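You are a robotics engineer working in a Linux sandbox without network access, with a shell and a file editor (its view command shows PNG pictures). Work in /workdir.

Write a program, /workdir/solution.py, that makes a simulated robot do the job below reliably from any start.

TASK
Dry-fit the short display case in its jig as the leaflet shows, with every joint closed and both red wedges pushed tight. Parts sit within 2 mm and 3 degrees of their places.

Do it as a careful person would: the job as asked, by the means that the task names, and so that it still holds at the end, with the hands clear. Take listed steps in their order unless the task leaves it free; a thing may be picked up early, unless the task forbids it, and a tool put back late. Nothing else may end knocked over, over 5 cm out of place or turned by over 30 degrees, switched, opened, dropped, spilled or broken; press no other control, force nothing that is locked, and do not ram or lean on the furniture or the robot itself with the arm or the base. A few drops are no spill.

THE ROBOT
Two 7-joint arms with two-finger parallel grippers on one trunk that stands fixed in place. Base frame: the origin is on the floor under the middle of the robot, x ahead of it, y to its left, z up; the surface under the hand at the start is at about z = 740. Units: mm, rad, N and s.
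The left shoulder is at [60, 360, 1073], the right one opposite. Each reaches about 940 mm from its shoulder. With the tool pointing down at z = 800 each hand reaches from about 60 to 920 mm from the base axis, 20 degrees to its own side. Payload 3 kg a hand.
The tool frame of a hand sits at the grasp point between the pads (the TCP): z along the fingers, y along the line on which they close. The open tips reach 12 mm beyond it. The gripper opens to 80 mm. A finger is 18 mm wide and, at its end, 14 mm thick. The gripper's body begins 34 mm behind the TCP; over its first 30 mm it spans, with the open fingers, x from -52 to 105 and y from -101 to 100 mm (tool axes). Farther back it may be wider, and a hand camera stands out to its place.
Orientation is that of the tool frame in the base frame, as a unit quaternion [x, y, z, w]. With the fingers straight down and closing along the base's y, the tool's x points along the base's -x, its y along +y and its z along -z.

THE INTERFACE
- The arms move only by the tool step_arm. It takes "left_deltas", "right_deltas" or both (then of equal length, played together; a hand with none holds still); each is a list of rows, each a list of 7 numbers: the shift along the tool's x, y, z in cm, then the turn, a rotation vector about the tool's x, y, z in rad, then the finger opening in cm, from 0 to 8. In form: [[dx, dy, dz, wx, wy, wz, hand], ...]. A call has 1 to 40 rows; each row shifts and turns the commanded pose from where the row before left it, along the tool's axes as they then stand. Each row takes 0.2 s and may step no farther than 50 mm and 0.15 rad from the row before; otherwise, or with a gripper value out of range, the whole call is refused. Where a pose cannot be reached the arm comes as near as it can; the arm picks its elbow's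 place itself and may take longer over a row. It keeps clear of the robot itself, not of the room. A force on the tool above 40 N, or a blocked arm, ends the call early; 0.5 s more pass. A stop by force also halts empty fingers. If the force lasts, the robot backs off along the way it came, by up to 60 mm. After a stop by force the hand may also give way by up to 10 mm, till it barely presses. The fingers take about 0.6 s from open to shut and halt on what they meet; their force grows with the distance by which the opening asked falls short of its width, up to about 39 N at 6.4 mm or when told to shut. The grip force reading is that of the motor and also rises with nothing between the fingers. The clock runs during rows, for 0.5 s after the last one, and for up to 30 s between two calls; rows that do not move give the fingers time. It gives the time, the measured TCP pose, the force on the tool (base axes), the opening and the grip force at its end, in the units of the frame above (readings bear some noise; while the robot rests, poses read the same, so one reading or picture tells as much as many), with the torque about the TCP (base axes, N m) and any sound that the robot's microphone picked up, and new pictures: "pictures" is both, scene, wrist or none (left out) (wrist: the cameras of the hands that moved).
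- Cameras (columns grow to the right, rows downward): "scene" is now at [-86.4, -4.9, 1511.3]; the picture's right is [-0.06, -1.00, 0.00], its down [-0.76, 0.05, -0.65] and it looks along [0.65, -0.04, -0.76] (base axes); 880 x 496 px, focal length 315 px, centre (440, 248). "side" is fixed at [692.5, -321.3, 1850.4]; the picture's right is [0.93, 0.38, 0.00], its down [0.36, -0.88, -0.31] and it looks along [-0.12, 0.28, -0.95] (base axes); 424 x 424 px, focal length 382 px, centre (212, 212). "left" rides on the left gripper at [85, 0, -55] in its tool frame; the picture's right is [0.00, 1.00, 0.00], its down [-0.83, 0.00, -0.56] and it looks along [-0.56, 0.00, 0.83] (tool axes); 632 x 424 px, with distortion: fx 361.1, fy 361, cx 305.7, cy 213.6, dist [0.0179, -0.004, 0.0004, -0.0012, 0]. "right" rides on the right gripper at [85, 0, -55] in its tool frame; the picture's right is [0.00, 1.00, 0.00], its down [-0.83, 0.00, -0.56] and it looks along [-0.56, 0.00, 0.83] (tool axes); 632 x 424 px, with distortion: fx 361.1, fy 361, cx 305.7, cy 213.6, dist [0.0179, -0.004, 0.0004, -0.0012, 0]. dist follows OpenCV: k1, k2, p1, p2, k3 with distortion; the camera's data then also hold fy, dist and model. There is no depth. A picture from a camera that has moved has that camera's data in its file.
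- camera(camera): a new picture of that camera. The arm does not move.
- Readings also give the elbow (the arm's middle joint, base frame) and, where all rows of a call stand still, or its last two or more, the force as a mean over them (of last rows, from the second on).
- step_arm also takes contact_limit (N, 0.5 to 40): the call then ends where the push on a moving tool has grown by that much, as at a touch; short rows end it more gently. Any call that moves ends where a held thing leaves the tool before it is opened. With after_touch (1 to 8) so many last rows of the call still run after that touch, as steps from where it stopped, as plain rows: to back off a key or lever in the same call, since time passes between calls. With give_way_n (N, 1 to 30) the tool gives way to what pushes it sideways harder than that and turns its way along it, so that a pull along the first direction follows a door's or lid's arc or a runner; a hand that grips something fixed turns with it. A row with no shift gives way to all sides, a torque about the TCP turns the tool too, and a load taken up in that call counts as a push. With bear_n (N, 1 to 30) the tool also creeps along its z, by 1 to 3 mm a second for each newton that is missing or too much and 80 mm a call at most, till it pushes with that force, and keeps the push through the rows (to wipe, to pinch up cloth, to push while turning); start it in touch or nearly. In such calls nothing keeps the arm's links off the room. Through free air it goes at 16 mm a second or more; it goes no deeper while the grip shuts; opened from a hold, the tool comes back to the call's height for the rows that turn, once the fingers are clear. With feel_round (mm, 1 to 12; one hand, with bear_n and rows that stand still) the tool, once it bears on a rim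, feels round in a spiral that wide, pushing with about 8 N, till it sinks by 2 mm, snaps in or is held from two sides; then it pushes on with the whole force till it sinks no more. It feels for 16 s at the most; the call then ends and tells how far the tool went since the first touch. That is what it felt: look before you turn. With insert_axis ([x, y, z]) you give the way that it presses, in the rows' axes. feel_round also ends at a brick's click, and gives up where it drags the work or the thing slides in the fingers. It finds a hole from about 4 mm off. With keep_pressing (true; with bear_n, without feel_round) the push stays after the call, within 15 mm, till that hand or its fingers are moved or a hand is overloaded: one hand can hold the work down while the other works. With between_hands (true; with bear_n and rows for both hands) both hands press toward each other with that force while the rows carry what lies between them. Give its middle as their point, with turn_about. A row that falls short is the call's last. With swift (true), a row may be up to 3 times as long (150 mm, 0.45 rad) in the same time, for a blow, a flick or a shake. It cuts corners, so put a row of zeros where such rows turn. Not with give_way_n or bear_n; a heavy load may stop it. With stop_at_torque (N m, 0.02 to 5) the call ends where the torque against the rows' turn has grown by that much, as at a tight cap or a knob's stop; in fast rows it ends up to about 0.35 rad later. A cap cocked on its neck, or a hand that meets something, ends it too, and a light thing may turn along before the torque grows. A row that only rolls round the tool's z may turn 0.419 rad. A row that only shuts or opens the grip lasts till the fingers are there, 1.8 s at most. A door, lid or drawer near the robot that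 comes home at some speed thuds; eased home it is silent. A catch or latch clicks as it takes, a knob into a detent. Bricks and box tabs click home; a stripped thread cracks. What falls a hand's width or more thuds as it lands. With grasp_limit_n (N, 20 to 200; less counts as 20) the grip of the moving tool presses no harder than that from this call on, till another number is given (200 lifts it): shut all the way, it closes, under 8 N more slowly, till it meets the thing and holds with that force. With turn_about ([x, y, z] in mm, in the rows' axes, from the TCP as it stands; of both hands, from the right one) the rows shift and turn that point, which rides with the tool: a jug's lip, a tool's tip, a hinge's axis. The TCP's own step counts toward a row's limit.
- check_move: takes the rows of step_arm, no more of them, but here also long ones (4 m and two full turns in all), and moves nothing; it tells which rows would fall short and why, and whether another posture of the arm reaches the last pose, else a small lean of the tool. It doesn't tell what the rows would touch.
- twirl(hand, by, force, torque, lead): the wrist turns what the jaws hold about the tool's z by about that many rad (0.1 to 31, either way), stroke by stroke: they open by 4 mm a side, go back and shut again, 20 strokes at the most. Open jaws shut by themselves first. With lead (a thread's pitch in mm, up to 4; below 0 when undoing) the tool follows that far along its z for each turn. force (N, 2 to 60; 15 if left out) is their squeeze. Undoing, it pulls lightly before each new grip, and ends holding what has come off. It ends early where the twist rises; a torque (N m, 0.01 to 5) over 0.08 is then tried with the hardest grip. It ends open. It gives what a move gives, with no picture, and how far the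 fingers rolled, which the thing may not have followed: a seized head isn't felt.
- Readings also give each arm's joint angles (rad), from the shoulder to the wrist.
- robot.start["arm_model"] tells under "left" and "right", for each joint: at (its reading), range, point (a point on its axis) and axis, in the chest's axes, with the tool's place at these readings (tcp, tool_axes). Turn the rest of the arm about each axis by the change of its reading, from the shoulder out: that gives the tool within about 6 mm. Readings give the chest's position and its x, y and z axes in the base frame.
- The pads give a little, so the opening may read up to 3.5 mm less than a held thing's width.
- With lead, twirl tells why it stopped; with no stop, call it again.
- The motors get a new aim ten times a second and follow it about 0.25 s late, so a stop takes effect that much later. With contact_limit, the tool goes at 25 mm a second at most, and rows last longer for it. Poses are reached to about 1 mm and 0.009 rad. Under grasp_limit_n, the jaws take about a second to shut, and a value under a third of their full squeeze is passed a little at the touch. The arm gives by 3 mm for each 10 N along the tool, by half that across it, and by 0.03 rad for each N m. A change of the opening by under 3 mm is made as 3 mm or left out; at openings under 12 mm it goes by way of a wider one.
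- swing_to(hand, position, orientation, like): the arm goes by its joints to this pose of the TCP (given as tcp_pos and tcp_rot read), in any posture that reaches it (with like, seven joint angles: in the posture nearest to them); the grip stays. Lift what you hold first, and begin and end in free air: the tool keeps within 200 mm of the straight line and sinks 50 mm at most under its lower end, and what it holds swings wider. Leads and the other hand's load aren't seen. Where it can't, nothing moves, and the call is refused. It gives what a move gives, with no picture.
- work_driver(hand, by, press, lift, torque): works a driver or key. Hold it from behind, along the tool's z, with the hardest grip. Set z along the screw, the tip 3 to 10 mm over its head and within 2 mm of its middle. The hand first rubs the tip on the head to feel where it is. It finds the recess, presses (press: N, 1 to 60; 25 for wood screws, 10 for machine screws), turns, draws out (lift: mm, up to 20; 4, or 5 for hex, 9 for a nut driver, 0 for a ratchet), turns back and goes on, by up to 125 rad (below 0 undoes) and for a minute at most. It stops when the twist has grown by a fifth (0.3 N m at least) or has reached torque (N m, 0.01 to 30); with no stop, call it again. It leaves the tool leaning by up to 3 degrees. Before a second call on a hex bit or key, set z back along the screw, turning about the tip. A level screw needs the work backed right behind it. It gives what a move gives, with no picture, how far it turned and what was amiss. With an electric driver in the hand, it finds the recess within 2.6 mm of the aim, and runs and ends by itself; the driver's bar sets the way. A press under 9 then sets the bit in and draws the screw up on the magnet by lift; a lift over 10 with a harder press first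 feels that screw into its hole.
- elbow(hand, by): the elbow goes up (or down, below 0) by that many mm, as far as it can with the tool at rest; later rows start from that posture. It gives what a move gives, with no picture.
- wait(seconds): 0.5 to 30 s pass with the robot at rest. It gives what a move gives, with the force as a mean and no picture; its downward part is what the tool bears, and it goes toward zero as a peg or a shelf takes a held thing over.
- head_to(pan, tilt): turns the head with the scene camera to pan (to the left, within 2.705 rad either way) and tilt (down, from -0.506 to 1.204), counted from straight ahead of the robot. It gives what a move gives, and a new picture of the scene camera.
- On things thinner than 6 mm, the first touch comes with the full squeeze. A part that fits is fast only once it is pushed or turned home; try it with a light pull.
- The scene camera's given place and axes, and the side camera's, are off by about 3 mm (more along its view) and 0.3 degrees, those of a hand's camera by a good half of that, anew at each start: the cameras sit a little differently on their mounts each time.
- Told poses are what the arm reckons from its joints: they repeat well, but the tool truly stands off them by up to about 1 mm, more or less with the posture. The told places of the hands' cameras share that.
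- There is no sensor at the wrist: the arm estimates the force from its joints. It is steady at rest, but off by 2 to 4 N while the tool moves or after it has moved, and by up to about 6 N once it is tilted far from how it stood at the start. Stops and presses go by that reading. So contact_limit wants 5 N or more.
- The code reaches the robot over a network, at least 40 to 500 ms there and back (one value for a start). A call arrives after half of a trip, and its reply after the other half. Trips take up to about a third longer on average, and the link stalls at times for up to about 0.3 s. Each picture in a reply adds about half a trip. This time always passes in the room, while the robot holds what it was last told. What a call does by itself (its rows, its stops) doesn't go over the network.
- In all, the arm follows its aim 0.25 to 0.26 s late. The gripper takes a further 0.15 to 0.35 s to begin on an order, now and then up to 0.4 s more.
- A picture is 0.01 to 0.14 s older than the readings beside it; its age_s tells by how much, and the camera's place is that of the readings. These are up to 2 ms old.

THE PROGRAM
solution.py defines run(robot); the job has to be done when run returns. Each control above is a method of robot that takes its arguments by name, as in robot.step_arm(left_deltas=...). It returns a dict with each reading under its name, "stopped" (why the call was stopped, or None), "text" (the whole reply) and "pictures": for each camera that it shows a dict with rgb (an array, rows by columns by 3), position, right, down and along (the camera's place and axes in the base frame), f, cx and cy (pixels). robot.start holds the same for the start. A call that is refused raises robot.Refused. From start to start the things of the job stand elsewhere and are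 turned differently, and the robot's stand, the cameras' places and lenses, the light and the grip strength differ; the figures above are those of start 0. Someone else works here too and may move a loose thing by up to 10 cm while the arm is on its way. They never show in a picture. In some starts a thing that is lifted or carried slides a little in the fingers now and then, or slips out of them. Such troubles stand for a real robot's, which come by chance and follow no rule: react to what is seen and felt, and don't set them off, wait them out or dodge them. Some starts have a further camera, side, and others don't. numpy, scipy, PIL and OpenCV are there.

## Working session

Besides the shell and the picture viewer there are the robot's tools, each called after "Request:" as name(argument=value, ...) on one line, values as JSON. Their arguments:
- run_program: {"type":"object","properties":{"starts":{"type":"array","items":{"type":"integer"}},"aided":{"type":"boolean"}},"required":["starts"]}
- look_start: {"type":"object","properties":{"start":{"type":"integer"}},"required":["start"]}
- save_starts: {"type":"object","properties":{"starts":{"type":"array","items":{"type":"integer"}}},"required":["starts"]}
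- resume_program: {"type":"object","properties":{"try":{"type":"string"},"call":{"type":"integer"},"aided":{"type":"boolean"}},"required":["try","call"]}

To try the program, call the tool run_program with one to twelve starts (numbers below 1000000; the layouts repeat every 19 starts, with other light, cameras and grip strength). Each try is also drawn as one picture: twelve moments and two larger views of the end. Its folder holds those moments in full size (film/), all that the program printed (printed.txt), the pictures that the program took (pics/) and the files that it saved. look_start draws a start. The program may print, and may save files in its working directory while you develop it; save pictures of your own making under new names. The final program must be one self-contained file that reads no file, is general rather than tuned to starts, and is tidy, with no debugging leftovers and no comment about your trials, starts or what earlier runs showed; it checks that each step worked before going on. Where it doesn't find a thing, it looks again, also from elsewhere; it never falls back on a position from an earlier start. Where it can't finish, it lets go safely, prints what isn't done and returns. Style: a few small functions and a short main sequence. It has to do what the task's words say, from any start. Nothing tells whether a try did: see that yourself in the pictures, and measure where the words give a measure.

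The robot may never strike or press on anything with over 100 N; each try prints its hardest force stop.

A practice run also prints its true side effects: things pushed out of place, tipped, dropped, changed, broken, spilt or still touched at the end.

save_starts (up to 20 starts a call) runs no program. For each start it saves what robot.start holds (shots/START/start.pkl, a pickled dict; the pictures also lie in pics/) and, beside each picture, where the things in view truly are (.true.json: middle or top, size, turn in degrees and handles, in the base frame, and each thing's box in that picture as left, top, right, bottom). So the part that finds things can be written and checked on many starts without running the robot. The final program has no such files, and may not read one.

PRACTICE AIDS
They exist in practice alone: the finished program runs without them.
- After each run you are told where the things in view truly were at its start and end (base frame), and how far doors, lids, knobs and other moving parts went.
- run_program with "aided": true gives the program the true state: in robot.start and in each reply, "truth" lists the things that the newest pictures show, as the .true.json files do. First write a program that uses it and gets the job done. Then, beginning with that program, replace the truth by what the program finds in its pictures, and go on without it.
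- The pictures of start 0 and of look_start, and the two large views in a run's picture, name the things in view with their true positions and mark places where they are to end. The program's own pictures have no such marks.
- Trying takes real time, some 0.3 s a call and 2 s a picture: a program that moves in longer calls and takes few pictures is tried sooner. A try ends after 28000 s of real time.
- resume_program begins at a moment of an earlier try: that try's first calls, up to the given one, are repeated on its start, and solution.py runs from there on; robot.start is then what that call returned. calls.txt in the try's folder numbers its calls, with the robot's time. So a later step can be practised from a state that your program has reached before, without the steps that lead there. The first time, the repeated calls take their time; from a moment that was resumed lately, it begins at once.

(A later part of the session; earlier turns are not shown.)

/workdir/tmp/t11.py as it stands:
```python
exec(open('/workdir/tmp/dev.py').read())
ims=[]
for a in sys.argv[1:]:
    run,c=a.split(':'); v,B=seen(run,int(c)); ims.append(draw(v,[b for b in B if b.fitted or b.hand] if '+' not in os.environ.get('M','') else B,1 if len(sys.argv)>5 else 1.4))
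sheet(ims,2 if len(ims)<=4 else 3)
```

```bash
cd /workdir; for s in 0 13 8; do echo "=== $s"; grep -v "^c[0-9]* *\(steer\|anchor\)" runs/022_start$s/log.txt | cut -c1-200; done
```

```text
=== 0
c0 == 0 survey
c39 took 130 s real, t = 91.1
c39 == 1 t
c41 sight end left 22 (f0 x-56 z43 p0 t0 o26 yaw -2) (493.51,234.93,740.14 yaw -1.56 tilt -0.03,0.21) 0.94 moved [0.08 -0.14 0.17 -0.01 0.02 0.02]
c45   gripped 15.7 [-1.1 -0.2  1.9] [-0.36 -0.09 -0.43 -0.13 0.09 0.27]
c48   gauge 0.96 [-0.48 0.01 0.00 0.06 0.00 0.17] (-56.18,-0.20,43.35 yaw 0.17 tilt -0.08,0.06)
c52   gripped 51.8 [ 0.2  0.3 -0.2] [0.15 0.42 -0.13 0.01 -0.05 -0.00]
c54 stow end (476.03,229.80,748.00 yaw 0.27 tilt 0.00,-57.30)
c57   gauge 0.96 [-0.14 0.66 0.60 -0.02 -0.10 0.04] (-56.32,26.62,6.97 yaw 66.14 tilt 0.06,57.30)
c58   lead True [ 0.07  0.15 -0.18] -0.02 0.09 -0.06] [-0.8  0.  -2.1]
c59   lead True [0.09 0.25 1.91] -0.02 0.09 -0.17] [-1.8 -0.6  4.1]
c62   joints right [ 1.96  0.75 -2.51  2.6   0.44  1.22 -0.85] [ 381.3 -520.5 1080. ] [ 0.  0. -1.]
c76   joints right [ 1.64 -0.03 -1.84  2.15 -0.1   1.33 -0.15] [ 510.7 -470.3 1019.5] [-0.34 -0.   -0.94]
c78   joints right [ 1.7   0.16 -1.51  2.14  0.22  1.35  0.08] [ 510.4 -239.9 1020.4] [-0.34  0.   -0.94]
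c80   joints right [ 1.51  0.47 -1.09  1.81  0.55  1.48  0.24] [ 509.3  -30.2 1019.6] [-0.34  0.   -0.94]
c82   joints right [ 0.97  0.9  -0.91  1.1   0.7   1.52  0.18] [ 709.5  -29.6 1020. ] [-0.11  0.   -0.99]
c84   joints right [ 0.96  0.72 -1.05  1.52  0.63  1.38 -0.17] [ 710.3 -240.  1020.3] [-0.1   0.   -0.99]
c86   joints right [ 0.65  0.73 -1.08  1.54  0.61  1.36 -0.52] [ 709.5 -469.6 1020.8] [-0.1 -0.  -1. ]
c87   seek end [470.93 228.09]
c88   joints right [ 1.83  0.83 -2.4   2.59  0.54  1.27 -0.94] [ 380.  -519.5 1079.6] [-0.  0. -1.]
c100   fallen end (475.55,282.89,748.20 yaw 11.82 tilt 0.03,-57.30) 0.93
c100 took 122 s real, t = 252.8
c100 == 2 tidy
c100 rescue end face 1 1
c102 sight end left 22 (f1 x56 z14 p0 t0 o62 yaw 0) (475.54,282.66,748.20 yaw 11.16 tilt 0.03,-57.30) 0.92 moved [0.01 -0.00 0.23 0.00 0.02 0.00]
c106   gripped 0.0 [ 0.4 -0.9  2.2] [-0.11 -0.24 -0.13 0.03 -0.03 -0.03]
c107 TROUBLE the end was not between the fingers []
c122   joints right [ 1.76  0.68 -1.92  2.36  0.51  1.45 -0.53] [ 449.8 -379.2 1020.7] [-0.34 -0.   -0.94]
c124   joints right [ 1.98  0.76 -1.75  2.19  0.74  1.59 -0.14] [ 450.3 -149.7 1020.3] [-0.34 -0.   -0.94]
c126   joints right [ 1.83  0.82 -1.41  1.75  0.91  1.67  0.22] [ 450.8   59.8 1019.8] [-0.34 -0.   -0.94]
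c128   joints right [ 1.25  1.06 -1.25  1.13  0.99  1.62  0.23] [ 650.8   59.1 1019.3] [-0.1  -0.   -0.99]
c130   joints right [ 1.36  0.92 -1.42  1.67  0.91  1.49 -0.19] [ 650.  -150.8 1019.4] [-0.1 -0.  -1. ]
c132   joints right [ 1.13  0.86 -1.48  1.83  0.84  1.42 -0.57] [ 649.9 -380.3 1020. ] [-0.1  -0.   -0.99]
c133   seek end [525.86 247.42]
c134   joints right [ 1.65  0.96 -2.28  2.57  0.68  1.38 -1.07] [ 380.2 -520.4 1079.3] [-0. -0. -1.]
c146   fallen end (531.75,286.76,748.28 yaw 0.35 tilt 0.00,-57.29) 0.93
c146 rescue end face 1 1
c148 sight end left 22 (f1 x56 z14 p0 t0 o62 yaw 0) (531.88,286.47,748.45 yaw 2.44 tilt 0.01,-57.30) 0.92 moved [-0.13 -0.17 0.29 0.02 0.02 -0.01]
c152   gripped 51.8 [ 0.4 -2.1  2.7] [0.21 0.54 0.43 0.29 -0.01 -0.06]
c155   gauge 0.86 [-0.65 0.09 0.44 -0.02 -0.05 0.06] (-56.89,26.03,6.26 yaw 58.82 tilt 0.04,57.30)
c156   joints right [ 2.54 -0.68 -2.1   1.97  0.34  0.59 -3.16] [657.1 -76.3 965.5] [ 0.    0.71 -0.7 ]
c157   joints right [ 2.58 -0.76 -2.11  1.95  0.26  0.52 -3.11] [657.1 -54.7 944.3] [ 0.    0.71 -0.7 ]
c158   STOP stopped in row 12 (right hand): the force on the tool changed by as much as was asked; the commanded pose now  [-0.9  0.   0.1] [656.5 -24.9 913.2]
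c158 TROUBLE the fingers met something on their way to the end [('end', '(600.52,18.42,871.17 yaw 179.76 tilt 0.14,-40.59)', 51.8)]
c159   joints right [ 2.6  -0.8  -2.11  1.94  0.22  0.5  -3.08] [657.1 -45.1 934.4] [ 0.    0.71 -0.7 ]
c159 stow end (482.22,294.47,748.00 yaw 165.04 tilt 0.00,-57.30)
c160   joints right [ 1.71  0.92 -2.33  2.58  0.64  1.34 -1.02] [ 381.5 -519.5 1082. ] [ 0. -0. -1.]
c162   gauge 0.88 [0.32 0.02 0.02 0.02 0.01 -0.15] (-56.50,26.19,6.31 yaw 84.09 tilt 0.02,57.30)
c163   lead True [-4.17  1.13  1.77] -0.16 -0.23 -0.57] [ 0.5 -2.7  1.7]
c164   lead True [-4.39  1.43  2.14] -0.04 -0.34 -0.56] [-0.7 -0.5  3.2]
c180   joints right [ 1.51  0.76 -1.86  2.18  0.53  1.58 -0.65] [ 480.9 -419.2 1061.2] [-0.34 -0.   -0.94]
c182   joints right [ 1.82  0.87 -1.8   2.08  0.76  1.75 -0.28] [ 479.8 -189.7 1060.5] [-0.34  0.   -0.94]
c184   joints right [ 1.77  0.91 -1.56  1.69  0.96  1.84  0.12] [ 479.5   20.  1059.9] [-0.34  0.   -0.94]
c186   joints right [ 1.14  1.09 -1.34  0.99  1.07  1.76  0.17] [ 680.1   20.6 1059.3] [-0.1  -0.   -0.99]
c188   joints right [ 1.23  0.99 -1.5   1.52  0.96  1.64 -0.26] [ 680.4 -189.4 1060. ] [-0.1  -0.   -0.99]
c190   joints right [ 0.96  0.95 -1.52  1.62  0.9   1.58 -0.63] [ 679.7 -419.8 1060.3] [-0.1  0.  -1. ]
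c191   seek end [462.78 247.06]
c192   joints right [ 1.55  1.05 -2.24  2.56  0.75  1.46 -1.14] [ 380.4 -519.6 1080.8] [-0.01  0.   -1.  ]
c204   fallen end (477.69,295.79,748.36 yaw -55.99 tilt -0.20,-57.30) 0.95
c204 rescue end face 1 1
c206 sight end left 22 (f1 x56 z14 p0 t0 o62 yaw -15) (477.43,295.48,748.29 yaw -40.23 tilt -0.11,-57.30) 0.89 moved [0.17 0.07 0.36 -0.01 0.08 -0.09]
c210   gripped 51.8 [ 1.1 -1.4  0.5] [0.25 -0.02 0.27 0.19 -0.23 -0.03]
c213   gauge 0.7 [-0.05 0.12 -0.26 0.02 0.04 -0.03] (-56.26,26.15,6.04 yaw -94.93 tilt -0.27,57.30)
c213   gauge 0.82 [-1.19 0.10 1.31 0.04 7.06 -0.05] (-56.20,26.14,14.44 yaw -90.37 tilt -7.27,56.83)
c214   joints right [ 1.07  0.63 -0.94  1.88  1.44  1.24 -3.57] [656.5 -85.1 954.9] [-0.    0.71 -0.71]
c215   joints right [ 1.08  0.68 -0.91  1.85  1.5   1.22 -3.58] [657.1 -64.6 933.9] [ 0.    0.71 -0.71]
c217   gripped 15.7 [-0.4  0.7 -0.5] [-0.14 0.37 -0.43 -0.06 0.07 0.06]
c219 stow end (500.96,237.88,740.00 yaw 170.40 tilt 0.00,0.00)
c221   joints right [ 1.38  1.23 -0.97  1.06  0.95  1.27 -2.45] [556.3 228.4 858.7] [-0. -0. -1.]
c222   gauge 0.95 [-0.38 0.56 -0.14 0.08 0.01 0.21] (-56.28,0.30,43.24 yaw 0.21 tilt -0.05,0.08)
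c223   lead True [-0.32 -0.54 -0.44] 0.16 -0.15 -0.13] [-0.6  1.2  0.3]
c224   lead True [-0.12 -0.44  2.76] 0.16 -0.15 -0.13] [-0.7 -0.9  5.2]
c226   joints right [ 1.36  1.28 -0.93  1.04  0.96  1.22 -2.44] [556.7 228.7 818.5] [-0. -0. -1.]
c226 took 249 s real, t = 562.2
c226 == 3 t
c226 no topple grasp wedge
c226 took 1 s real, t = 562.2
c226 == 4 tidy
c226 took 0 s real, t = 562.2
c226 == 5 t
c227   joints right [ 1.51  1.   -1.65  2.7   1.24  1.1  -0.98] [ 417.8 -470.3  890.5] [ 0. -0. -1.]
c228 sight divider right 28 (f0 x-56 z37 p0 t0 o16 yaw -9) (493.46,-482.25,749.00 yaw -8.72 tilt -0.00,-0.02) 0.99 moved [0.71 -0.46 0.13 -0.02 -0.00 -0.00]
c229   joints right [ 1.42  0.99 -1.57  2.63  1.26  1.07 -0.98] [ 438.1 -474.1  876. ] [-0. -0. -1.]
c230   joints right [ 1.35  0.98 -1.45  2.62  1.34  1.01 -1.02] [ 438.2 -473.9  845.9] [-0. -0. -1.]
c232   gripped 5.0 [-0.9  0.4  0.9] [0.63 0.05 -0.19 0.10 -0.01 -0.00]
c233   joints right [ 1.28  1.   -1.33  2.6   1.44  0.97 -1.06] [ 437.9 -474.1  810.7] [-0. -0. -1.]
c234   joints right [ 1.3   1.02 -1.17  1.8   1.83  1.42 -3.65] [656.5 -12.3 902.9] [ 0.01  0.71 -0.7 ]
c235   gauge 1.0 [-0.16 0.62 -0.09 0.02 0.01 0.22] (-56.77,0.38,36.93 yaw 0.22 tilt 0.03,0.02)
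c239   gripped 38.9 [-1.1 -2.2  0. ] [-0.46 0.23 -0.22 -0.07 -0.17 0.06]
c241   joints right [ 1.33  1.11 -1.56  1.9   1.82  1.81 -3.64] [ 655.5 -118.  1010.6] [ 0.01  0.71 -0.71]
c241 stow divider (889.02,361.71,742.90 yaw 134.43 tilt 0.00,-57.30)
c242   joints right [ 1.31  1.34 -2.16  2.52  0.95  1.7  -1.32] [ 380.3 -520.9 1080.5] [-0.  0. -1.]
c244   gauge 0.86 [-0.18 -0.14 -0.17 0.03 0.02 0.02] (-55.68,19.73,11.65 yaw -98.21 tilt -0.19,57.30)
c245   lead True [ 0.16  0.17 -0.35] 0.03 -0.01 -0.19] [-0.1 -0.1  1.6]
c246   lead True [0.8  0.13 2.39] 0.04 -0.01 0.06] [0.5 0.8 7.1]
c262   joints right [ 1.13  1.3  -1.8   2.06  0.93  1.83 -1.02] [ 510.6 -470.2 1020.3] [-0.34  0.   -0.94]
c264   joints right [ 1.53  1.37 -1.84  2.03  1.06  2.01 -0.61] [ 509.9 -240.2 1020.1] [-0.34  0.   -0.94]
c266   joints right [ 1.64  1.36 -1.79  1.72  1.27  2.1  -0.14] [ 510.1  -30.1 1019.9] [-0.34 -0.   -0.94]
c268   joints right [ 1.11  1.36 -1.69  1.06  1.45  1.87  0.02] [ 710.4  -30.3 1020. ] [-0.1   0.   -0.99]
c270   joints right [ 1.08  1.38 -1.75  1.47  1.35  1.85 -0.42] [ 710.5 -240.2 1020.3] [-0.1 -0.  -1. ]
c272   joints right [ 0.76  1.36 -1.72  1.48  1.3   1.81 -0.77] [ 709.7 -469.9 1020.4] [-0.1 -0.  -1. ]
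c273   seek divider [871.57 345.06]
c274   joints right [ 1.24  1.45 -2.16  2.51  1.    1.8  -1.38] [ 380.  -520.3 1080.8] [-0. -0. -1.]
c280   fallen divider (1038.51,468.72,737.94 yaw -90.03 tilt -1.09,41.84) 0.64
c280 took 94 s real, t = 689.9
c280 == 6 tidy
c280 TROUBLE the divider cannot be gripped []
c295   joints right [ 1.45  1.4  -1.9   2.28  0.94  1.92 -0.96] [ 450.1 -380.  1020.6] [-0.34  0.   -0.94]
c297   joints right [ 1.79  1.4  -1.89  2.12  1.11  2.06 -0.44] [ 450.2 -149.8 1020.6] [-0.34  0.   -0.94]
c299   joints right [ 1.8   1.37 -1.79  1.7   1.36  2.11  0.06] [ 450.3   59.6 1019.9] [-0.34 -0.   -0.94]
c301   joints right [ 1.28  1.38 -1.72  1.11  1.48  1.89  0.15] [ 649.8   59.6 1020. ] [-0.1  -0.   -0.99]
c303   joints right [ 1.34  1.42 -1.8   1.64  1.36  1.88 -0.34] [ 649.5 -150.6 1020. ] [-0.1 -0.  -1. ]
c305   joints right [ 1.08  1.4  -1.8   1.78  1.28  1.82 -0.76] [ 649.4 -379.9 1020.1] [-0.1 -0.  -1. ]
c306   unmoved? wedge (742.42,-370.37,739.71 yaw 155.74 tilt -0.02,-0.02) 0.97 1.6
c306   seek divider [966.08 492.2 ]
c307   joints right [ 1.26  1.42 -2.16  2.52  0.99  1.78 -1.36] [ 379.6 -519.7 1079.2] [-0.  0. -1.]
c314   joints left [ 0.33  1.14 -0.77  0.86  0.33  1.68 -0.86] [764.1 438.6 919.7] [-0.38  0.29 -0.88]
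c316   joints left [ 0.24  1.19 -0.87  0.82  0.8   1.39  0.2 ] [844.9 457.4 920.1] [ 0. -0. -1.]
c318   joints left [ 0.31  1.23 -1.    0.82  0.94  1.42  1.4 ] [846.8 435.3 919.9] [-0. -0. -1.]
c319   fallen divider (888.69,362.44,743.03 yaw -31.44 tilt 0.17,57.29) 0.92
c319 rescue divider face 3 -1
c321 sight divider left 37 (f3 x-56 z14 p0 t0 o50 yaw -46) (888.70,362.36,743.35 yaw -37.31 tilt 0.10,57.29) 1.0 moved [0.07 0.31 0.06 -0.01 -0.09 -0.07]
c325   gripped 38.9 [-0.9  0.2  1.6] [-0.12 -0.22 -0.51 0.15 -0.25 -0.03]
c328   gauge 0.88 [-0.65 0.84 -0.52 0.03 0.07 -0.05] (-56.45,20.78,11.72 yaw 85.40 tilt 0.32,-57.29)
c329   joints right [ 1.36  1.16 -1.46  1.87  1.9   1.73 -3.62] [657.3 -70.  962.4] [-0.    0.71 -0.71]
c330   joints right [ 1.37  1.18 -1.42  1.85  1.94  1.68 -3.61] [656.8 -48.5 941.4] [-0.    0.71 -0.71]
c332   gripped 5.3 [ 0.9 -1.9  1.8] [-0.03 0.30 -0.31 0.08 -0.08 -0.13]
c334 stow divider (576.00,-210.18,740.00 yaw 0.09 tilt 0.00,0.00)
c336   joints right [ 1.44  1.42 -1.45  1.96  1.48  1.41 -3.64] [ 632.6 -210.4  847.3] [ 0.  0. -1.]
c337   gauge 1.0 [0.18 0.55 0.06 0.01 -0.01 0.07] (-55.75,0.47,31.24 yaw -179.93 tilt -0.08,-0.01)
c338   lead True [ 0.56 -0.08  0.05] 0.13 -0.08 0.30] [-1.2  0.5  1. ]
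c339   lead True [ 0.66 -0.17  1.95] 0.13 -0.08 0.19] [-0.5  2.2  4. ]
c341   joints right [ 1.39  1.31 -1.28  1.94  1.42  1.22 -3.64] [ 632.1 -209.9  803.7] [-0.  0. -1.]
c341 took 106 s real, t = 843.5
c341 == 7 t
c342   joints right [ 1.28  1.41 -2.16  2.52  0.98  1.76 -1.35] [ 380.  -519.4 1080.2] [-0. -0. -1.]
c344 sight side left 22 (f0 x-56 z43 p0 t0 o26 yaw -90) (682.93,10.57,740.47 yaw -90.00 tilt -0.14,0.04) 0.96 moved [-0.32 0.15 0.40 0.00 0.06 -0.05]
c348   gripped 15.7 [-0.9  0.3  2.8] [0.04 -0.30 -0.49 0.04 -0.14 0.32]
c351   gauge 0.99 [-0.26 0.01 0.34 -0.00 -0.04 -0.04] (-56.22,0.04,43.92 yaw -0.04 tilt 0.10,-0.00)
c352   joints right [ 1.38  1.24 -1.5   1.89  1.97  1.77 -3.6 ] [655.3 -68.6 958.9] [ 0.01  0.71 -0.71]
c353   joints right [ 1.39  1.25 -1.46  1.87  2.    1.72 -3.6 ] [655.6 -47.9 937.2] [ 0.01  0.71 -0.71]
c355   gripped 51.8 [ 1.3 -1.5  0.7] [0.35 0.11 -0.05 0.06 -0.01 -0.04]
c357 stow side (752.23,-257.93,748.00 yaw -59.96 tilt 0.00,-57.30)
c359   joints right [ 0.8   1.48 -1.36  1.22  1.41  1.41 -2.49] [ 802.9 -294.4  830.2] [ 0. -0. -1.]
c360   gauge 1.0 [0.47 0.40 0.34 -0.05 -0.20 -0.03] (-55.89,26.44,6.47 yaw 76.89 tilt 0.20,57.30)
c361   lead True [ 0.69  0.29 -0.11] -0.09 0.11 0.04] [-0.8  0.3  1.2]
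c362   lead True [0.85 0.   2.48] 0.07 0.01 -0.00] [-2.9 -1.   3.4]
c364   joints right [ 0.75  1.43 -1.18  1.19  1.28  1.26 -2.46] [ 803.9 -293.   788.9] [ 0. -0. -1.]
c365   joints right [ 1.35  1.3  -2.17  2.53  0.93  1.66 -1.3 ] [ 379.9 -519.8 1080.2] [ 0.01  0.   -1.  ]
c379   joints right [ 1.31  1.27 -1.92  2.13  0.85  1.89 -0.96] [ 480.  -419.8 1060. ] [-0.34  0.   -0.94]
c381   joints right [ 1.64  1.36 -1.93  2.02  1.04  2.11 -0.52] [ 479.8 -190.  1060.1] [-0.35  0.   -0.94]
c383   joints right [ 1.7   1.34 -1.85  1.65  1.3   2.18 -0.03] [ 480.    19.8 1059.4] [-0.35 -0.   -0.94]
c385   joints right [ 1.15  1.33 -1.74  0.99  1.47  1.94  0.12] [ 679.5   19.8 1059.7] [-0.1   0.   -0.99]
c387   joints right [ 1.19  1.36 -1.83  1.49  1.34  1.93 -0.37] [ 679.9 -189.9 1060.3] [-0.1  -0.   -0.99]
c389   joints right [ 0.91  1.34 -1.81  1.59  1.26  1.88 -0.76] [ 679.4 -420.  1060.3] [-0.1  -0.   -0.99]
c390   unmoved? wedge (742.42,-370.37,739.71 yaw 155.74 tilt -0.02,-0.02) 0.97 1.5
c390   seek side [ 759.67 -240.58]
c391   joints right [ 1.08  1.43 -1.55  1.41  1.44  1.57  1.12] [ 753.8 -196.1  920.7] [ 0.  0. -1.]
c393   joints right [ 1.18  1.38 -1.53  1.63  1.38  1.52 -0.19] [ 716.3 -229.7  920.4] [ 0.  0. -1.]
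c395   joints right [ 1.08  1.34 -1.49  1.59  1.34  1.48 -1.44] [ 733.3 -277.1  919.8] [ 0. -0. -1.]
c397   joints right [ 0.8   1.44 -1.46  0.83  0.97  1.85 -1.04] [ 750.6 -211.6  919.9] [-0.28 -0.39 -0.88]
c399   joints right [ 0.88  1.26 -1.34  1.32  1.21  1.43 -2.53] [ 784.6 -277.9  920.5] [ 0. -0. -1.]
c400   fallen side (761.44,-253.21,783.87 yaw -59.84 tilt -0.04,41.10) 0.37
c400   seek side [ 783.68 -253.09]
c401   joints right [ 0.98  1.42 -1.52  1.28  1.42  1.57  1.17] [ 779.2 -208.2  920. ] [ 0. -0. -1.]
c403   joints right [ 1.09  1.36 -1.5   1.52  1.36  1.52 -0.15] [ 740.3 -241.5  920.4] [-0.  0. -1.]
c405   joints right [ 0.98  1.31 -1.44  1.48  1.29  1.47 -1.4 ] [ 756.7 -288.9  920.2] [-0.  0. -1.]
c407   joints right [ 0.79  1.41 -1.41  0.86  0.91  1.82 -1.04] [ 752.7 -228.3  919.9] [-0.28 -0.39 -0.88]
c409   joints right [ 0.76  1.25 -1.27  1.18  1.16  1.43 -2.47] [ 807.7 -291.3  920.1] [-0.  0. -1.]
c410   fallen side (752.27,-251.91,765.10 yaw -58.95 tilt -0.42,53.56) 0.64
c410 took 166 s real, t = 1024.8
c410 == 8 tidy
c410 rescue side face 3 -1
c411   joints right [ 0.6   1.36 -1.22  0.91  1.07  1.53 -2.33] [ 813.9 -304.   872.9] [-0.13 -0.08 -0.99]
c412 sight side right 59 (f3 x-56 z14 p0 t-12 o66 yaw 120) (751.48,-253.34,765.54 yaw -59.02 tilt -0.35,53.56) 0.49 moved [-0.85 -0.10 -1.46 0.00 0.14 0.02]
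c412 TROUBLE the side is no longer where it was []
c413   joints right [ 0.57  1.33 -1.22  0.85  1.05  1.58 -2.31] [ 817.6 -301.6  902.3] [-0.13 -0.08 -0.99]
< truncated lines 179-346 >
....63 -2.16  2.07  0.71  0.53 -3.07] [623.7  70.3 933.5] [ 0.01 -0.77 -0.63]
c135   gripped 23.5 [-1.3  2.8  2.3] [-0.03 0.08 -0.22 -0.06 0.02 -0.08]
c137   joints right [ 1.97 -0.89 -1.68  2.32 -0.03  0.52 -0.24] [ 578.7 -140.8  989.8] [ 0.    0.77 -0.64]
c138   joints right [ 0.44 -0.86 -0.77  2.59 -0.58  1.31  0.05] [ 380.  -519.4 1080.4] [-0. -0. -1.]
c139   joints left [ 2.48 -0.9  -1.99  2.21  0.23  0.24 -0.43] [575.8  23.7 895.1] [-0.   -0.77 -0.64]
c140   gauge 0.91 [0.09 -0.06 0.65 0.09 0.02 0.16] (-26.43,-12.12,21.85 yaw -89.99 tilt 28.66,49.61)
c141   joints right [ 2.15 -1.42 -1.72  2.07 -0.84  0.66 -2.05] [624.2 -91.8 947. ] [-0.    0.77 -0.63]
c142   joints right [ 2.22 -1.42 -1.77  2.05 -0.87  0.61 -2.03] [623.6 -68.7 928.4] [-0.    0.77 -0.63]
c144   gripped 41.2 [-1.  -1.1  4.2] [0.39 -0.23 -0.21 -0.13 -0.08 0.13]
c146   joints left [ 1.99 -0.73 -1.69  2.32  0.27  0.54 -0.45] [575.8 138.7 991. ] [-0.   -0.77 -0.64]
c146 TROUBLE there is no room for the wedge [('wedge', '(595.28,-6.80,897.98 yaw 139.40 tilt -3.01,-40.36)', 41.2)]
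c147   joints left [ 1.89 -0.71 -1.63  2.32  0.27  0.61 -0.45] [ 575.5  162.2 1010.3] [-0.   -0.77 -0.64]
c147 TROUBLE there is no room for the wedge [('wedge', '(595.28,-6.80,897.98 yaw 139.40 tilt -3.01,-40.36)', 41.2)]
c148   joints left [ 1.79 -0.7  -1.57  2.31  0.26  0.68 -0.45] [ 575.7  185.2 1029.5] [-0.   -0.77 -0.64]
c148 TROUBLE there is no room for the wedge [('wedge', '(595.28,-6.80,897.98 yaw 139.40 tilt -3.01,-40.36)', 41.2)]
c148 GAVE UP
=== 8
c0 == 0 survey
c39 took 129 s real, t = 97.0
c39 == 1 t
c41 sight end left 22 (f0 x56 z43 p0 t0 o26 yaw 9) (518.69,655.81,739.91 yaw -171.26 tilt -0.03,0.06) 0.94 moved [0.07 -0.29 0.37 0.02 0.02 -0.04]
c45   gripped 15.6 [ 0.2  0.  -0.1] [-0.08 -0.06 0.38 -0.07 0.14 0.02]
c47   joints left [-0.68  1.36  1.29  1.86 -0.86  0.58 -2.4 ] [652.8  12.2 902.9] [ 0.01 -0.71 -0.7 ]
c48   gauge 0.98 [-0.16 0.06 0.26 -0.02 -0.07 -0.00] (-56.23,0.07,42.67 yaw 180.00 tilt 0.21,0.02)
c52   gripped 51.6 [-1.9 -2.9  0.1] [-0.28 0.15 0.18 0.03 -0.06 0.17]
c54   joints left [-0.99  1.27  1.51  1.97 -0.72  0.81 -2.47] [ 653.2  118.8 1010.2] [ 0.   -0.71 -0.71]
c54 stow end (696.97,-295.44,748.00 yaw 0.27 tilt 0.00,-57.30)
c55   joints left [-2.55  0.99  2.27  2.57 -0.7   1.4   0.16] [ 380.4  520.3 1080.6] [-0. -0. -1.]
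c57   gauge 0.97 [-0.68 -0.01 -0.20 -0.06 0.01 -0.17] (-56.46,-25.84,6.01 yaw -44.21 tilt 0.06,57.30)
c58   lead True [ 0.42 -0.43  0.42] -0.17 0.10 -0.17] [-2.5 -0.5  0.8]
c59   lead True [ 0.74 -0.24  2.6 ] -0.28 0.10 -0.40] [-2.9 -0.7  3.2]
c63   joints left [-1.7   0.45  1.47  2.05 -0.5   1.45  0.01] [ 510.3  549.9 1020.1] [-0.34  0.   -0.94]
c65   joints left [-1.46  0.33  1.66  2.17 -0.25  1.36  0.35] [ 510.2  299.9 1020.4] [-0.34  0.   -0.94]
c67   joints left [-0.52  0.51  1.22  1.88 -0.25  1.36  0.81] [ 509.7   50.3 1020.6] [-0.34 -0.   -0.94]
c69   joints left [-0.11  0.85  0.89  1.19 -0.57  1.45  0.7 ] [ 709.3   50.2 1020.4] [-0.1   0.   -0.99]
c71   joints left [-0.67  0.64  0.98  1.58 -0.51  1.32  0.4 ] [ 710.   299.6 1020.2] [-0.1   0.   -0.99]
c73   joints left [-0.94  0.69  0.9   1.45 -0.55  1.37  0.02] [ 710.   549.7 1019.3] [-0.1   0.   -0.99]
c87   seek end [ 699.43 -270.44]
c99   fallen end (697.53,-243.94,747.85 yaw -162.49 tilt -0.07,-57.30) 0.98
c99 took 129 s real, t = 270.2
c99 == 2 tidy
c99 rescue end face 1 1
c101 sight end right 22 (f1 x56 z14 p0 t0 o62 yaw 0) (697.38,-243.74,747.89 yaw -150.73 tilt -0.12,-57.30) 0.99 moved [0.14 -0.04 -0.20 -0.01 -0.01 0.05]
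c105   gripped 51.6 [-1.6 -0.5 -0.6] [-0.20 -0.22 0.27 0.02 0.12 -0.16]
c107   joints right [-0.61  1.23  1.19  1.87 -0.65  0.49 -2.51] [651.5  -4.2 893.7] [ 0.01  0.7  -0.71]
c108   gauge 0.86 [-0.25 -0.12 -0.23 -0.00 0.04 0.09] (-56.10,25.80,5.72 yaw 87.71 tilt 0.07,57.30)
c109   joints left [-0.77  0.32  1.21  2.33  0.9   0.56 -0.38] [539.4  75.8 965.1] [-0.   -0.71 -0.7 ]
c110   joints left [-0.66  0.41  1.15  2.31  0.87  0.46 -0.36] [539.   54.9 944. ] [ 0.   -0.71 -0.7 ]
c111   STOP stopped in row 12 (left hand): the force on the tool changed by as much as was asked; the commanded pose now l [ 2.  -0.3  0.2] [540.   22.7 911.9]
c111 TROUBLE the fingers met something on their way to the end [('end', '(595.45,-18.25,871.20 yaw -0.41 tilt 0.16,-40.68)', 51.6)]
c112   joints left [-0.6   0.45  1.11  2.3   0.85  0.41 -0.36] [539.9  44.8 933. ] [ 0.   -0.71 -0.7 ]
c112 stow end (638.75,-269.26,748.00 yaw -15.09 tilt 0.00,-57.30)
c114   joints right [-0.56  0.85  0.81  1.77 -0.81  0.86 -2.26] [ 704.7 -260.9  831. ] [ 0.02 -0.01 -1.  ]
c115   gauge 0.84 [-0.02 -0.01 -0.19 -0.00 0.04 -0.13] (-56.06,25.91,5.57 yaw 83.99 tilt 0.04,57.30)
c116   lead True [ 4.98 -2.37  0.9 ] -0.14 -0.77 -0.67] [-2.2 -1.4  1.1]
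c117   lead True [ 4.97 -3.05  1.99] -0.13 -0.66 -0.79] [-3.7 -1.   4.6]
c119   joints right [-0.52  0.93  0.75  1.74 -0.87  0.82 -2.24] [ 709.1 -262.9  789.9] [ 0.02 -0.01 -1.  ]
c120   joints right [-1.34 -0.85  0.76  2.6   0.58  1.27 -0.98] [ 381.4 -522.  1077.8] [ 0.02 -0.   -1.  ]
c121   joints left [-1.45  0.04  0.9   2.13 -0.22  1.29 -0.45] [ 451.2  640.8 1020.7] [-0.34  0.   -0.94]
c123   joints left [-1.18 -0.41  1.05  2.38  0.29  1.35 -0.35] [ 450.5  390.1 1019.9] [-0.34  0.   -0.94]
c125   joints left [-1.05 -0.43  1.4   2.2   0.52  1.42  0.07] [ 450.4  140.  1021. ] [-0.34  0.   -0.94]
c127   joints left [-1.87 -0.68  1.97  1.68  0.66  1.34 -0.04] [ 650.6  140.5 1019.7] [-0.1  -0.   -0.99]
c129   joints left [-2.11 -0.6   1.87  1.85  0.58  1.27 -0.44] [ 650.   390.2 1019.5] [-0.1  -0.   -0.99]
c131   joints left [-2.72 -0.75  2.    1.58  0.63  1.35 -0.81] [ 650.4  639.9 1020. ] [-0.1 -0.  -1. ]
c133   joints left [-1.4  -0.89  0.8   2.58  0.61  1.32 -1.  ] [ 380.6  520.8 1080.5] [ 0.    0.01 -1.  ]
c134   joints right [-1.41 -0.72  1.24  2.36  0.54  1.46 -0.56] [ 451.2 -381.2 1018.8] [-0.33 -0.01 -0.94]
c136   joints right [-1.17 -0.8   1.39  2.19  0.77  1.61 -0.17] [ 449.2 -151.2 1018. ] [-0.34 -0.   -0.94]
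c138   joints right [-1.3  -0.86  1.7   1.76  0.94  1.69  0.2 ] [ 448.9   58.4 1017.4] [-0.34 -0.   -0.94]
c140   joints right [-1.87 -1.07  1.88  1.15  1.    1.62  0.21] [ 649.    59.4 1018.5] [-0.1 -0.  -1. ]
c142   joints right [-1.77 -0.94  1.7   1.67  0.93  1.5  -0.21] [ 649.6 -150.6 1019.9] [-0.1 -0.  -1. ]
c144   joints right [-2.01 -0.88  1.65  1.83  0.85  1.43 -0.58] [ 649.5 -380.1 1019.2] [-0.1  0.  -1. ]
c145   seek end [ 616.28 -235.67]
c146   joints right [-1.6  -1.18  1.64  2.02  1.24  1.35  0.97] [ 608.4 -190.9  919.7] [-0. -0. -1.]
c148   joints right [-1.52 -1.03  1.65  2.19  1.15  1.21 -0.28] [ 572.1 -227.   919.3] [ 0. -0. -1.]
c150   joints right [-1.67 -0.84  1.74  2.17  1.    1.07 -1.5 ] [ 591.8 -273.9  920. ] [-0.  0. -1.]
c152   joints right [-1.86 -1.13  1.85  1.6   0.66  1.51 -1.12] [ 639.9 -197.9  919.7] [-0.26 -0.4  -0.88]
c154   joints right [-1.94 -0.68  1.99  2.02  0.78  0.96 -2.55] [ 642.9 -271.8  919.8] [ 0.01 -0.01 -1.  ]
c156   joints right [-2.08 -0.6   2.22  1.93  0.6   0.92 -3.56] [ 659.5 -223.6  919.5] [-0.01 -0.   -1.  ]
c157   fallen end (656.64,-221.87,747.86 yaw -112.24 tilt -0.15,-57.30) 0.97
c157 rescue end face 1 -1
c158   joints right [-2.28 -0.87  2.28  1.68  0.79  0.97 -3.19] [ 724.2 -265.9  860. ] [ 0.  0. -1.]
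c159 sight end right 26 (f1 x-56 z14 p0 t0 o62 yaw 166) (656.68,-221.70,748.04 yaw -122.51 tilt -0.09,-57.30) 0.94 moved [0.01 -0.18 -0.17 0.01 0.02 -0.06]
c160   joints right [-2.24 -0.85  2.28  1.77  0.81  0.91 -3.21] [ 703.9 -260.5  844. ] [ 0.  0. -1.]
c161   joints right [-2.27 -0.9   2.32  1.75  0.84  0.88 -3.23] [ 703.9 -260.8  814.5] [ 0. -0. -1.]
c162   STOP stopped in row 12 (right hand): the force on the tool changed by as much as was asked; the commanded pose now  [-1.8 -1.1  0.1] [ 703.7 -260.7  768.1]
c162 TROUBLE the fingers met something on their way to the end []
c163   joints right [-2.19 -0.79  2.2   1.77  0.75  0.99 -3.18] [ 704.3 -261.2  894.8] [ 0. -0. -1.]
c164   joints right [-1.59 -1.06  0.91  2.56  0.76  1.46 -1.14] [ 381.1 -520.3 1080.3] [-0.01 -0.   -1.  ]
c165   joints left [-2.12 -0.42  1.52  2.05  0.2   1.41 -0.72] [ 480.4  600.3 1060.3] [-0.34  0.01 -0.94]
c167   joints left [-1.42 -0.67  1.25  2.2   0.5   1.57 -0.46] [ 479.4  350.3 1060.1] [-0.34  0.   -0.94]
c169   joints left [-1.27 -0.75  1.47  1.96  0.75  1.7  -0.04] [ 478.7   99.9 1060. ] [-0.34  0.   -0.94]
c171   joints left [-1.91 -0.91  1.82  1.39  0.87  1.59 -0.05] [ 678.9   99.4 1060. ] [-0.1  0.  -1. ]
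c173   joints left [-2.08 -0.82  1.72  1.65  0.78  1.5  -0.47] [ 680.   349.4 1059.7] [-0.1  0.  -1. ]
c175   joints left [-2.63 -0.86  1.84  1.44  0.76  1.52 -0.78] [ 679.6  599.6 1059.7] [-0.1  0.  -1. ]
c177   joints left [-1.54 -1.01  0.88  2.57  0.72  1.42 -1.1 ] [ 380.6  519.4 1080.4] [-0. -0. -1.]
c178   joints right [-1.73 -0.98  1.28  2.16  0.67  1.71 -0.8 ] [ 480.9 -419.6 1060.3] [-0.34  0.   -0.94]
c180   joints right [-1.4  -1.08  1.3   2.05  0.88  1.9  -0.39] [ 480.5 -190.2 1060.9] [-0.34  0.   -0.94]
c182   joints right [-1.38 -0.93  1.57  1.68  0.97  1.85  0.11] [ 480.    19.7 1060.9] [-0.34  0.   -0.94]
c184   joints right [-2.   -1.09  1.8   1.    1.06  1.75  0.18] [ 680.6   19.5 1060.9] [-0.1   0.   -0.99]
c186   joints right [-1.91 -0.99  1.64  1.52  0.96  1.64 -0.26] [ 680.6 -189.9 1061. ] [-0.1  -0.   -0.99]
c188   joints right [-2.19 -0.96  1.62  1.62  0.9   1.58 -0.63] [ 680.2 -420.3 1060.6] [-0.1 -0.  -1. ]
c189   seek end [ 704.75 -289.07]
c190   joints right [-1.93 -1.29  1.66  1.71  1.31  1.44  1.03] [ 701.9 -244.6  920.6] [ 0.  0. -1.]
c192   joints right [-1.85 -1.18  1.69  1.9   1.23  1.34 -0.24] [ 662.1 -275.5  920.1] [ 0. -0. -1.]
c194   joints right [-1.99 -1.05  1.78  1.86  1.11  1.25 -1.47] [ 677.3 -324.2  920.6] [-0.  0. -1.]
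c196   joints right [-2.26 -1.29  1.86  1.1   0.76  1.7  -1.06] [ 732.9 -254.   920.5] [-0.3  -0.37 -0.88]
c198   joints right [-2.21 -0.94  2.    1.66  0.92  1.17 -2.55] [ 727.9 -327.9  919.9] [-0.  0. -1.]
c200   joints right [-2.33 -0.85  2.23  1.56  0.73  1.11 -3.57] [ 749.5 -281.7  919.9] [-0. -0. -1.]
c201   fallen end (711.41,-325.36,747.80 yaw -96.40 tilt 0.11,-57.30) 0.98
c201 rescue end face 1 -1
c202   joints right [-1.88 -1.08  1.86  1.98  1.2   1.13 -0.3 ] [ 645.  -281.2  859. ] [ 0. -0. -1.]
c203 sight end right 22 (f1 x-56 z14 p0 t0 o62 yaw -15) (711.28,-325.51,747.96 yaw -91.85 tilt 0.13,-57.30) 0.98 moved [-0.09 -0.16 -0.17 0.01 0.01 -0.02]
c204   joints right [-1.95 -1.11  1.9   1.91  1.22  1.13 -0.3 ] [ 663.1 -286.   844.2] [ 0. -0. -1.]
c205   joints right [-1.98 -1.15  1.96  1.9   1.25  1.09 -0.32] [ 663.5 -286.6  814.5] [ 0. -0. -1.]
c207   gripped 51.6 [-1.8 -0.8  0.1] [-0.23 0.05 0.45 -0.01 -0.21 0.06]
c208   joints right [-2.01 -1.19  2.02  1.87  1.3   1.05 -0.33] [ 663.8 -286.6  779.2] [ 0. -0. -1.]
c209   joints right [-1.61 -0.68  2.04  2.17  1.74  1.15 -0.64] [540.2  -3.7 894.6] [ 0.01  0.71 -0.71]
c210   gauge 0.97 [-0.09 -0.14 0.59 0.02 -0.09 -0.04] (-55.86,-26.10,6.55 yaw -97.90 tilt 0.13,57.30)
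c211   joints left [-0.6   0.65  1.03  1.98  0.39  0.59 -3.19] [651.6  76.3 965.9] [ 0.   -0.71 -0.71]
c212   joints left [-0.53  0.7   0.99  1.96  0.36  0.53 -3.18] [652.   55.2 945.3] [ 0.   -0.71 -0.71]
c214   gripped 15.6 [ 2.4 -0.4 -0.2] [0.37 0.05 -0.41 -0.04 0.09 -0.21]
c216   joints right [-1.38 -0.42  1.59  2.3   1.39  1.2  -0.58] [ 539.1 -109.9 1000.2] [ 0.01  0.71 -0.71]
c216 stow end (596.15,-117.84,740.00 yaw 0.03 tilt 0.00,0.00)
c217   joints right [-1.35 -0.84  0.76  2.59  0.56  1.29 -0.96] [ 380.7 -520.9 1079.9] [-0. -0. -1.]
c219   gauge 0.98 [-0.60 -0.13 0.01 -0.03 -0.02 -0.02] (-57.05,-0.09,43.32 yaw 179.98 tilt 0.10,0.03)
c220   lead True [ 0.37 -0.57 -0.05] -0.15 -0.13 0.11] [0.8 0.3 0.5]
c221   lead True [ 0.58 -1.09  2.47] -0.03 -0.01 0.11] [0.  0.4 3. ]
c223 took 254 s real, t = 597.6
c223 == 3 t
c225   joints right [-2.13 -0.77  2.28  1.94  1.44  0.72 -1.59] [ 698.8 -207.7  857.7] [ 0.3   0.32 -0.9 ]
c226 sight wedge right 65 (f0 x33 z21 p26 t0 o48 yaw 47) (730.35,-168.51,739.92 yaw -128.63 tilt -0.04,0.06) 0.96 moved [0.38 -0.10 -0.04 -0.01 0.04 0.09]
c227   joints right [-2.14 -0.81  2.29  1.88  1.45  0.73 -1.56] [ 710.3 -194.1  851.1] [ 0.3   0.32 -0.9 ]
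c228   joints right [-2.19 -0.86  2.35  1.85  1.5   0.7  -1.61] [ 711.  -194.5  820.9] [ 0.3   0.32 -0.9 ]
c230   gripped 40.8 [-2.3 -0.6 -0.2] [-0.81 -0.04 -0.16 0.19 -0.00 0.25]
c231   joints right [-2.22 -0.93  2.4   1.82  1.57  0.68 -1.65] [ 710.8 -194.   785.9] [ 0.3   0.32 -0.9 ]
c232   joints right [-2.07 -0.51  2.44  2.1   1.61  1.04 -1.14] [574.9 -25.7 895.8] [ 0.    0.77 -0.63]
c233   gauge 0.98 [-0.40 0.27 0.25 -0.13 0.17 -0.03] (-19.72,3.14,33.58 yaw 176.37 tilt -25.20,1.89)
c234   joints left [ 2.28 -0.85 -1.89  2.15  0.15  0.46 -2.69] [619.6  91.9 953.5] [ 0.   -0.77 -0.64]
c235   joints left [ 2.37 -0.89 -1.94  2.12  0.13  0.41 -2.68] [620.3  69.3 934.5] [ 0.   -0.77 -0.64]
c237   gripped 23.4 [ 3.7 -0.1  1.2] [-0.16 -0.18 0.07 -0.08 -0.06 -0.07]
c239   joints right [-2.06 -0.21  2.21  2.22  1.28  1.11 -1.06] [ 574.7 -141.9  991.1] [ 0.    0.77 -0.63]
c240   joints right [-2.54  1.    2.27  2.57 -0.72  1.4   0.17] [ 380.  -520.2 1079.6] [ 0.  0. -1.]
c241   joints left [ 2.48 -0.89 -1.98  2.22  0.26  0.23 -0.45] [571.7  23.  895.5] [-0.   -0.77 -0.64]
c242   gauge 0.69 [-0.19 0.00 0.33 0.03 0.04 0.04] (-26.57,-11.98,21.29 yaw -90.00 tilt 28.74,49.56)
c242   gauge 1.0 [-2.93 0.01 1.88 -0.06 7.95 0.01] (-26.18,-11.93,26.29 yaw -89.91 tilt 35.29,45.14)
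c243   joints right [-1.04  1.45  1.39  2.14 -0.85  0.57 -1.96] [ 614.7 -101.4  937.5] [ 0.03  0.81 -0.58]
c244   joints right [-0.97  1.45  1.35  2.11 -0.88  0.52 -1.94] [615.5 -77.8 920.1] [ 0.03  0.81 -0.58]
c245   STOP stopped in row 13 (right hand): the force on the tool changed by as much as was asked; the commanded pose now  [-1.2 -1.7 -0.9] [617.7 -40.1 892.7]
c245 TROUBLE the fingers met something on their way to the wedge [('wedge', '(590.80,-10.97,895.20 yaw 128.32 tilt -8.59,-39.80)', 23.4)]
c246   joints right [-0.93  1.44  1.32  2.09 -0.88  0.49 -1.93] [615.4 -64.8 910.4] [ 0.03  0.81 -0.59]
c246 stow wedge (352.68,350.47,761.79 yaw 55.38 tilt -4.01,-57.16)
c247   joints right [-2.54  1.    2.27  2.57 -0.72  1.41  0.17] [ 379.3 -519.1 1081. ] [-0.   -0.01 -1.  ]
c248   STOP left hand out of reach, approached as far as the arm can: row 15 (row 15: the arm would meet the robot's body; [ 2.3  0.7 -0.8] [334.6 365.  859.7]
c248 TROUBLE the left arm stopped on its way: out of reach [('wedge', '(358.00,334.77,852.12 yaw 78.25 tilt -5.43,-57.00)', 23.4)]
c248 stow wedge (359.90,333.05,761.79 yaw 71.42 tilt -4.01,-57.16)
c249   STOP left hand out of reach, approached as far as the arm can: row 3 (row 3: the arm would meet the robot's body; s [ 2.3  0.6 -0.7] [334.8 365.  859.6]
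c249 TROUBLE the left arm stopped on its way: out of reach [('wedge', '(358.20,334.77,852.02 yaw 78.25 tilt -5.43,-57.00)', 23.4)]
c249 GAVE UP
```

View /workdir/runs/022_start0/film.png

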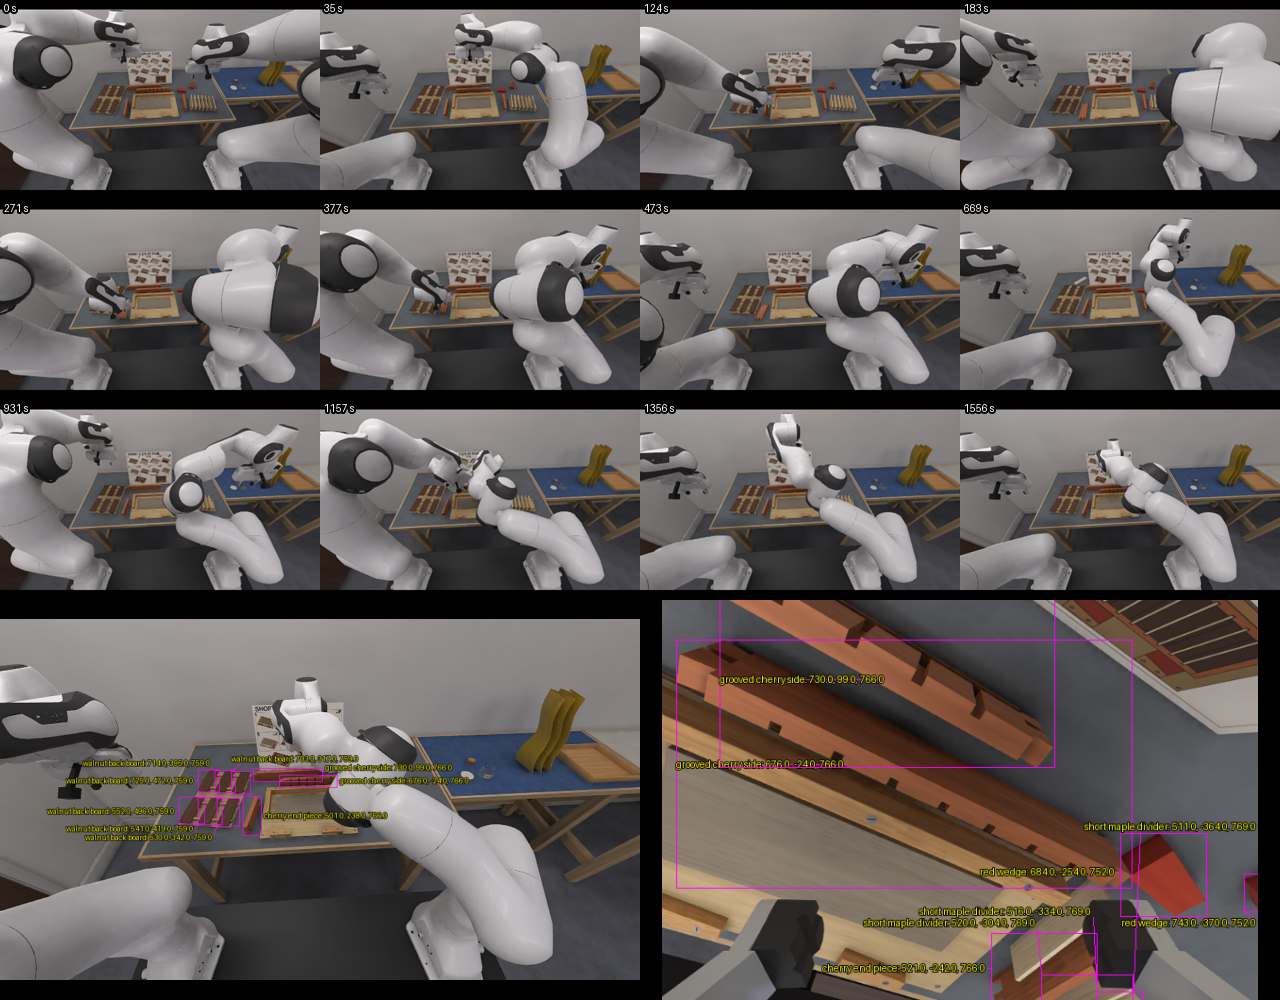

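```bash
cd /workdir; export OMP_NUM_THREADS=1; python tmp/t11.py 022_start0:155 022_start8:108 022_start0:213 022_start8:210; grep -v "joints\|lead\|anchor" runs/022_start0/log.txt | sed -n '/== 8 tidy/,$p' | cut -c1-170
```

```text
c410 == 8 tidy
c410 rescue side face 3 -1
c412 sight side right 59 (f3 x-56 z14 p0 t-12 o66 yaw 120) (751.48,-253.34,765.54 yaw -59.02 tilt -0.35,53.56) 0.49 moved [-0.85 -0.10 -1.46 0.00 0.14 0.02]
c412 TROUBLE the side is no longer where it was []
c439   seek side [ 768.15 -236.57]
c449   fallen side (749.54,-251.18,748.22 yaw 112.82 tilt -0.10,57.29) 0.7
c449 rescue side face 3 -1
c451 sight side right 22 (f3 x-56 z14 p0 t0 o62 yaw 120) (750.34,-253.27,748.57 yaw 114.69 tilt -0.08,57.29) 0.7 moved [-2.21 0.35 -0.36 -0.02 -0.01 0.02]
c455   gripped 51.8 [-0.5 -0.8  0.1] [-0.31 0.08 -0.19 0.07 0.08 -0.00]
c458   gauge 0.93 [0.04 0.74 0.57 -0.07 -0.06 0.07] (-55.70,26.68,6.89 yaw -118.02 tilt -0.14,-57.30)
c462   gripped 15.7 [-1.  -1.5 -1.5] [-0.01 -0.36 0.35 0.09 0.01 -0.14]
c464 stow side (675.63,-18.98,740.00 yaw 90.49 tilt 0.00,0.00)
c467   gauge 0.71 [-0.04 0.15 -0.65 -0.05 0.12 -0.20] (-55.95,0.39,42.10 yaw 179.80 tilt -0.11,0.05)
c467   gauge 0.71 [-0.11 -0.01 -1.53 0.00 -0.14 -0.05] (-56.22,0.03,40.97 yaw 179.95 tilt 0.15,-0.00)
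c471 took 134 s real, t = 1189.4
c471 == 9 survey
c496   unmoved? wedge (742.42,-370.37,739.71 yaw 155.74 tilt -0.02,-0.02) 0.95 1.6
c496   unmoved? divider (576.65,-210.34,739.45 yaw 0.27 tilt 0.08,0.13) 0.96 1.6
c496   seek side [668.77 -33.18]
c508   fallen side (669.22,-23.23,804.45 yaw -89.89 tilt -1.38,13.91) 0.29
c508   seek side [673.81 -12.74]
c521   fallen side (671.56,-34.32,798.30 yaw -89.33 tilt -0.00,9.82) 0.35
c521 TROUBLE a side was not found []
c548   unmoved? wedge (742.42,-370.37,739.71 yaw 155.74 tilt -0.02,-0.02) 0.97 1.6
c548   seek side [674.68 -12.56]
c560   fallen side (673.69,-30.26,801.24 yaw -89.90 tilt 1.08,8.92) 0.38
c560   seek side [675.59 -32.64]
c573   fallen side (680.19,-24.03,746.36 yaw -89.29 tilt 0.01,7.57) 0.41
c573 TROUBLE a side was not found []
c600   seek side [676.55 -14.77]
c612   fallen side (674.86,-21.23,797.26 yaw 90.86 tilt -0.54,-0.68) 0.48
c612   seek side [672.73 -30.35]
c625   fallen side (673.88,-28.97,795.69 yaw -89.51 tilt 0.14,5.59) 0.38
c625 TROUBLE a side was not found []
c625 GAVE UP
```

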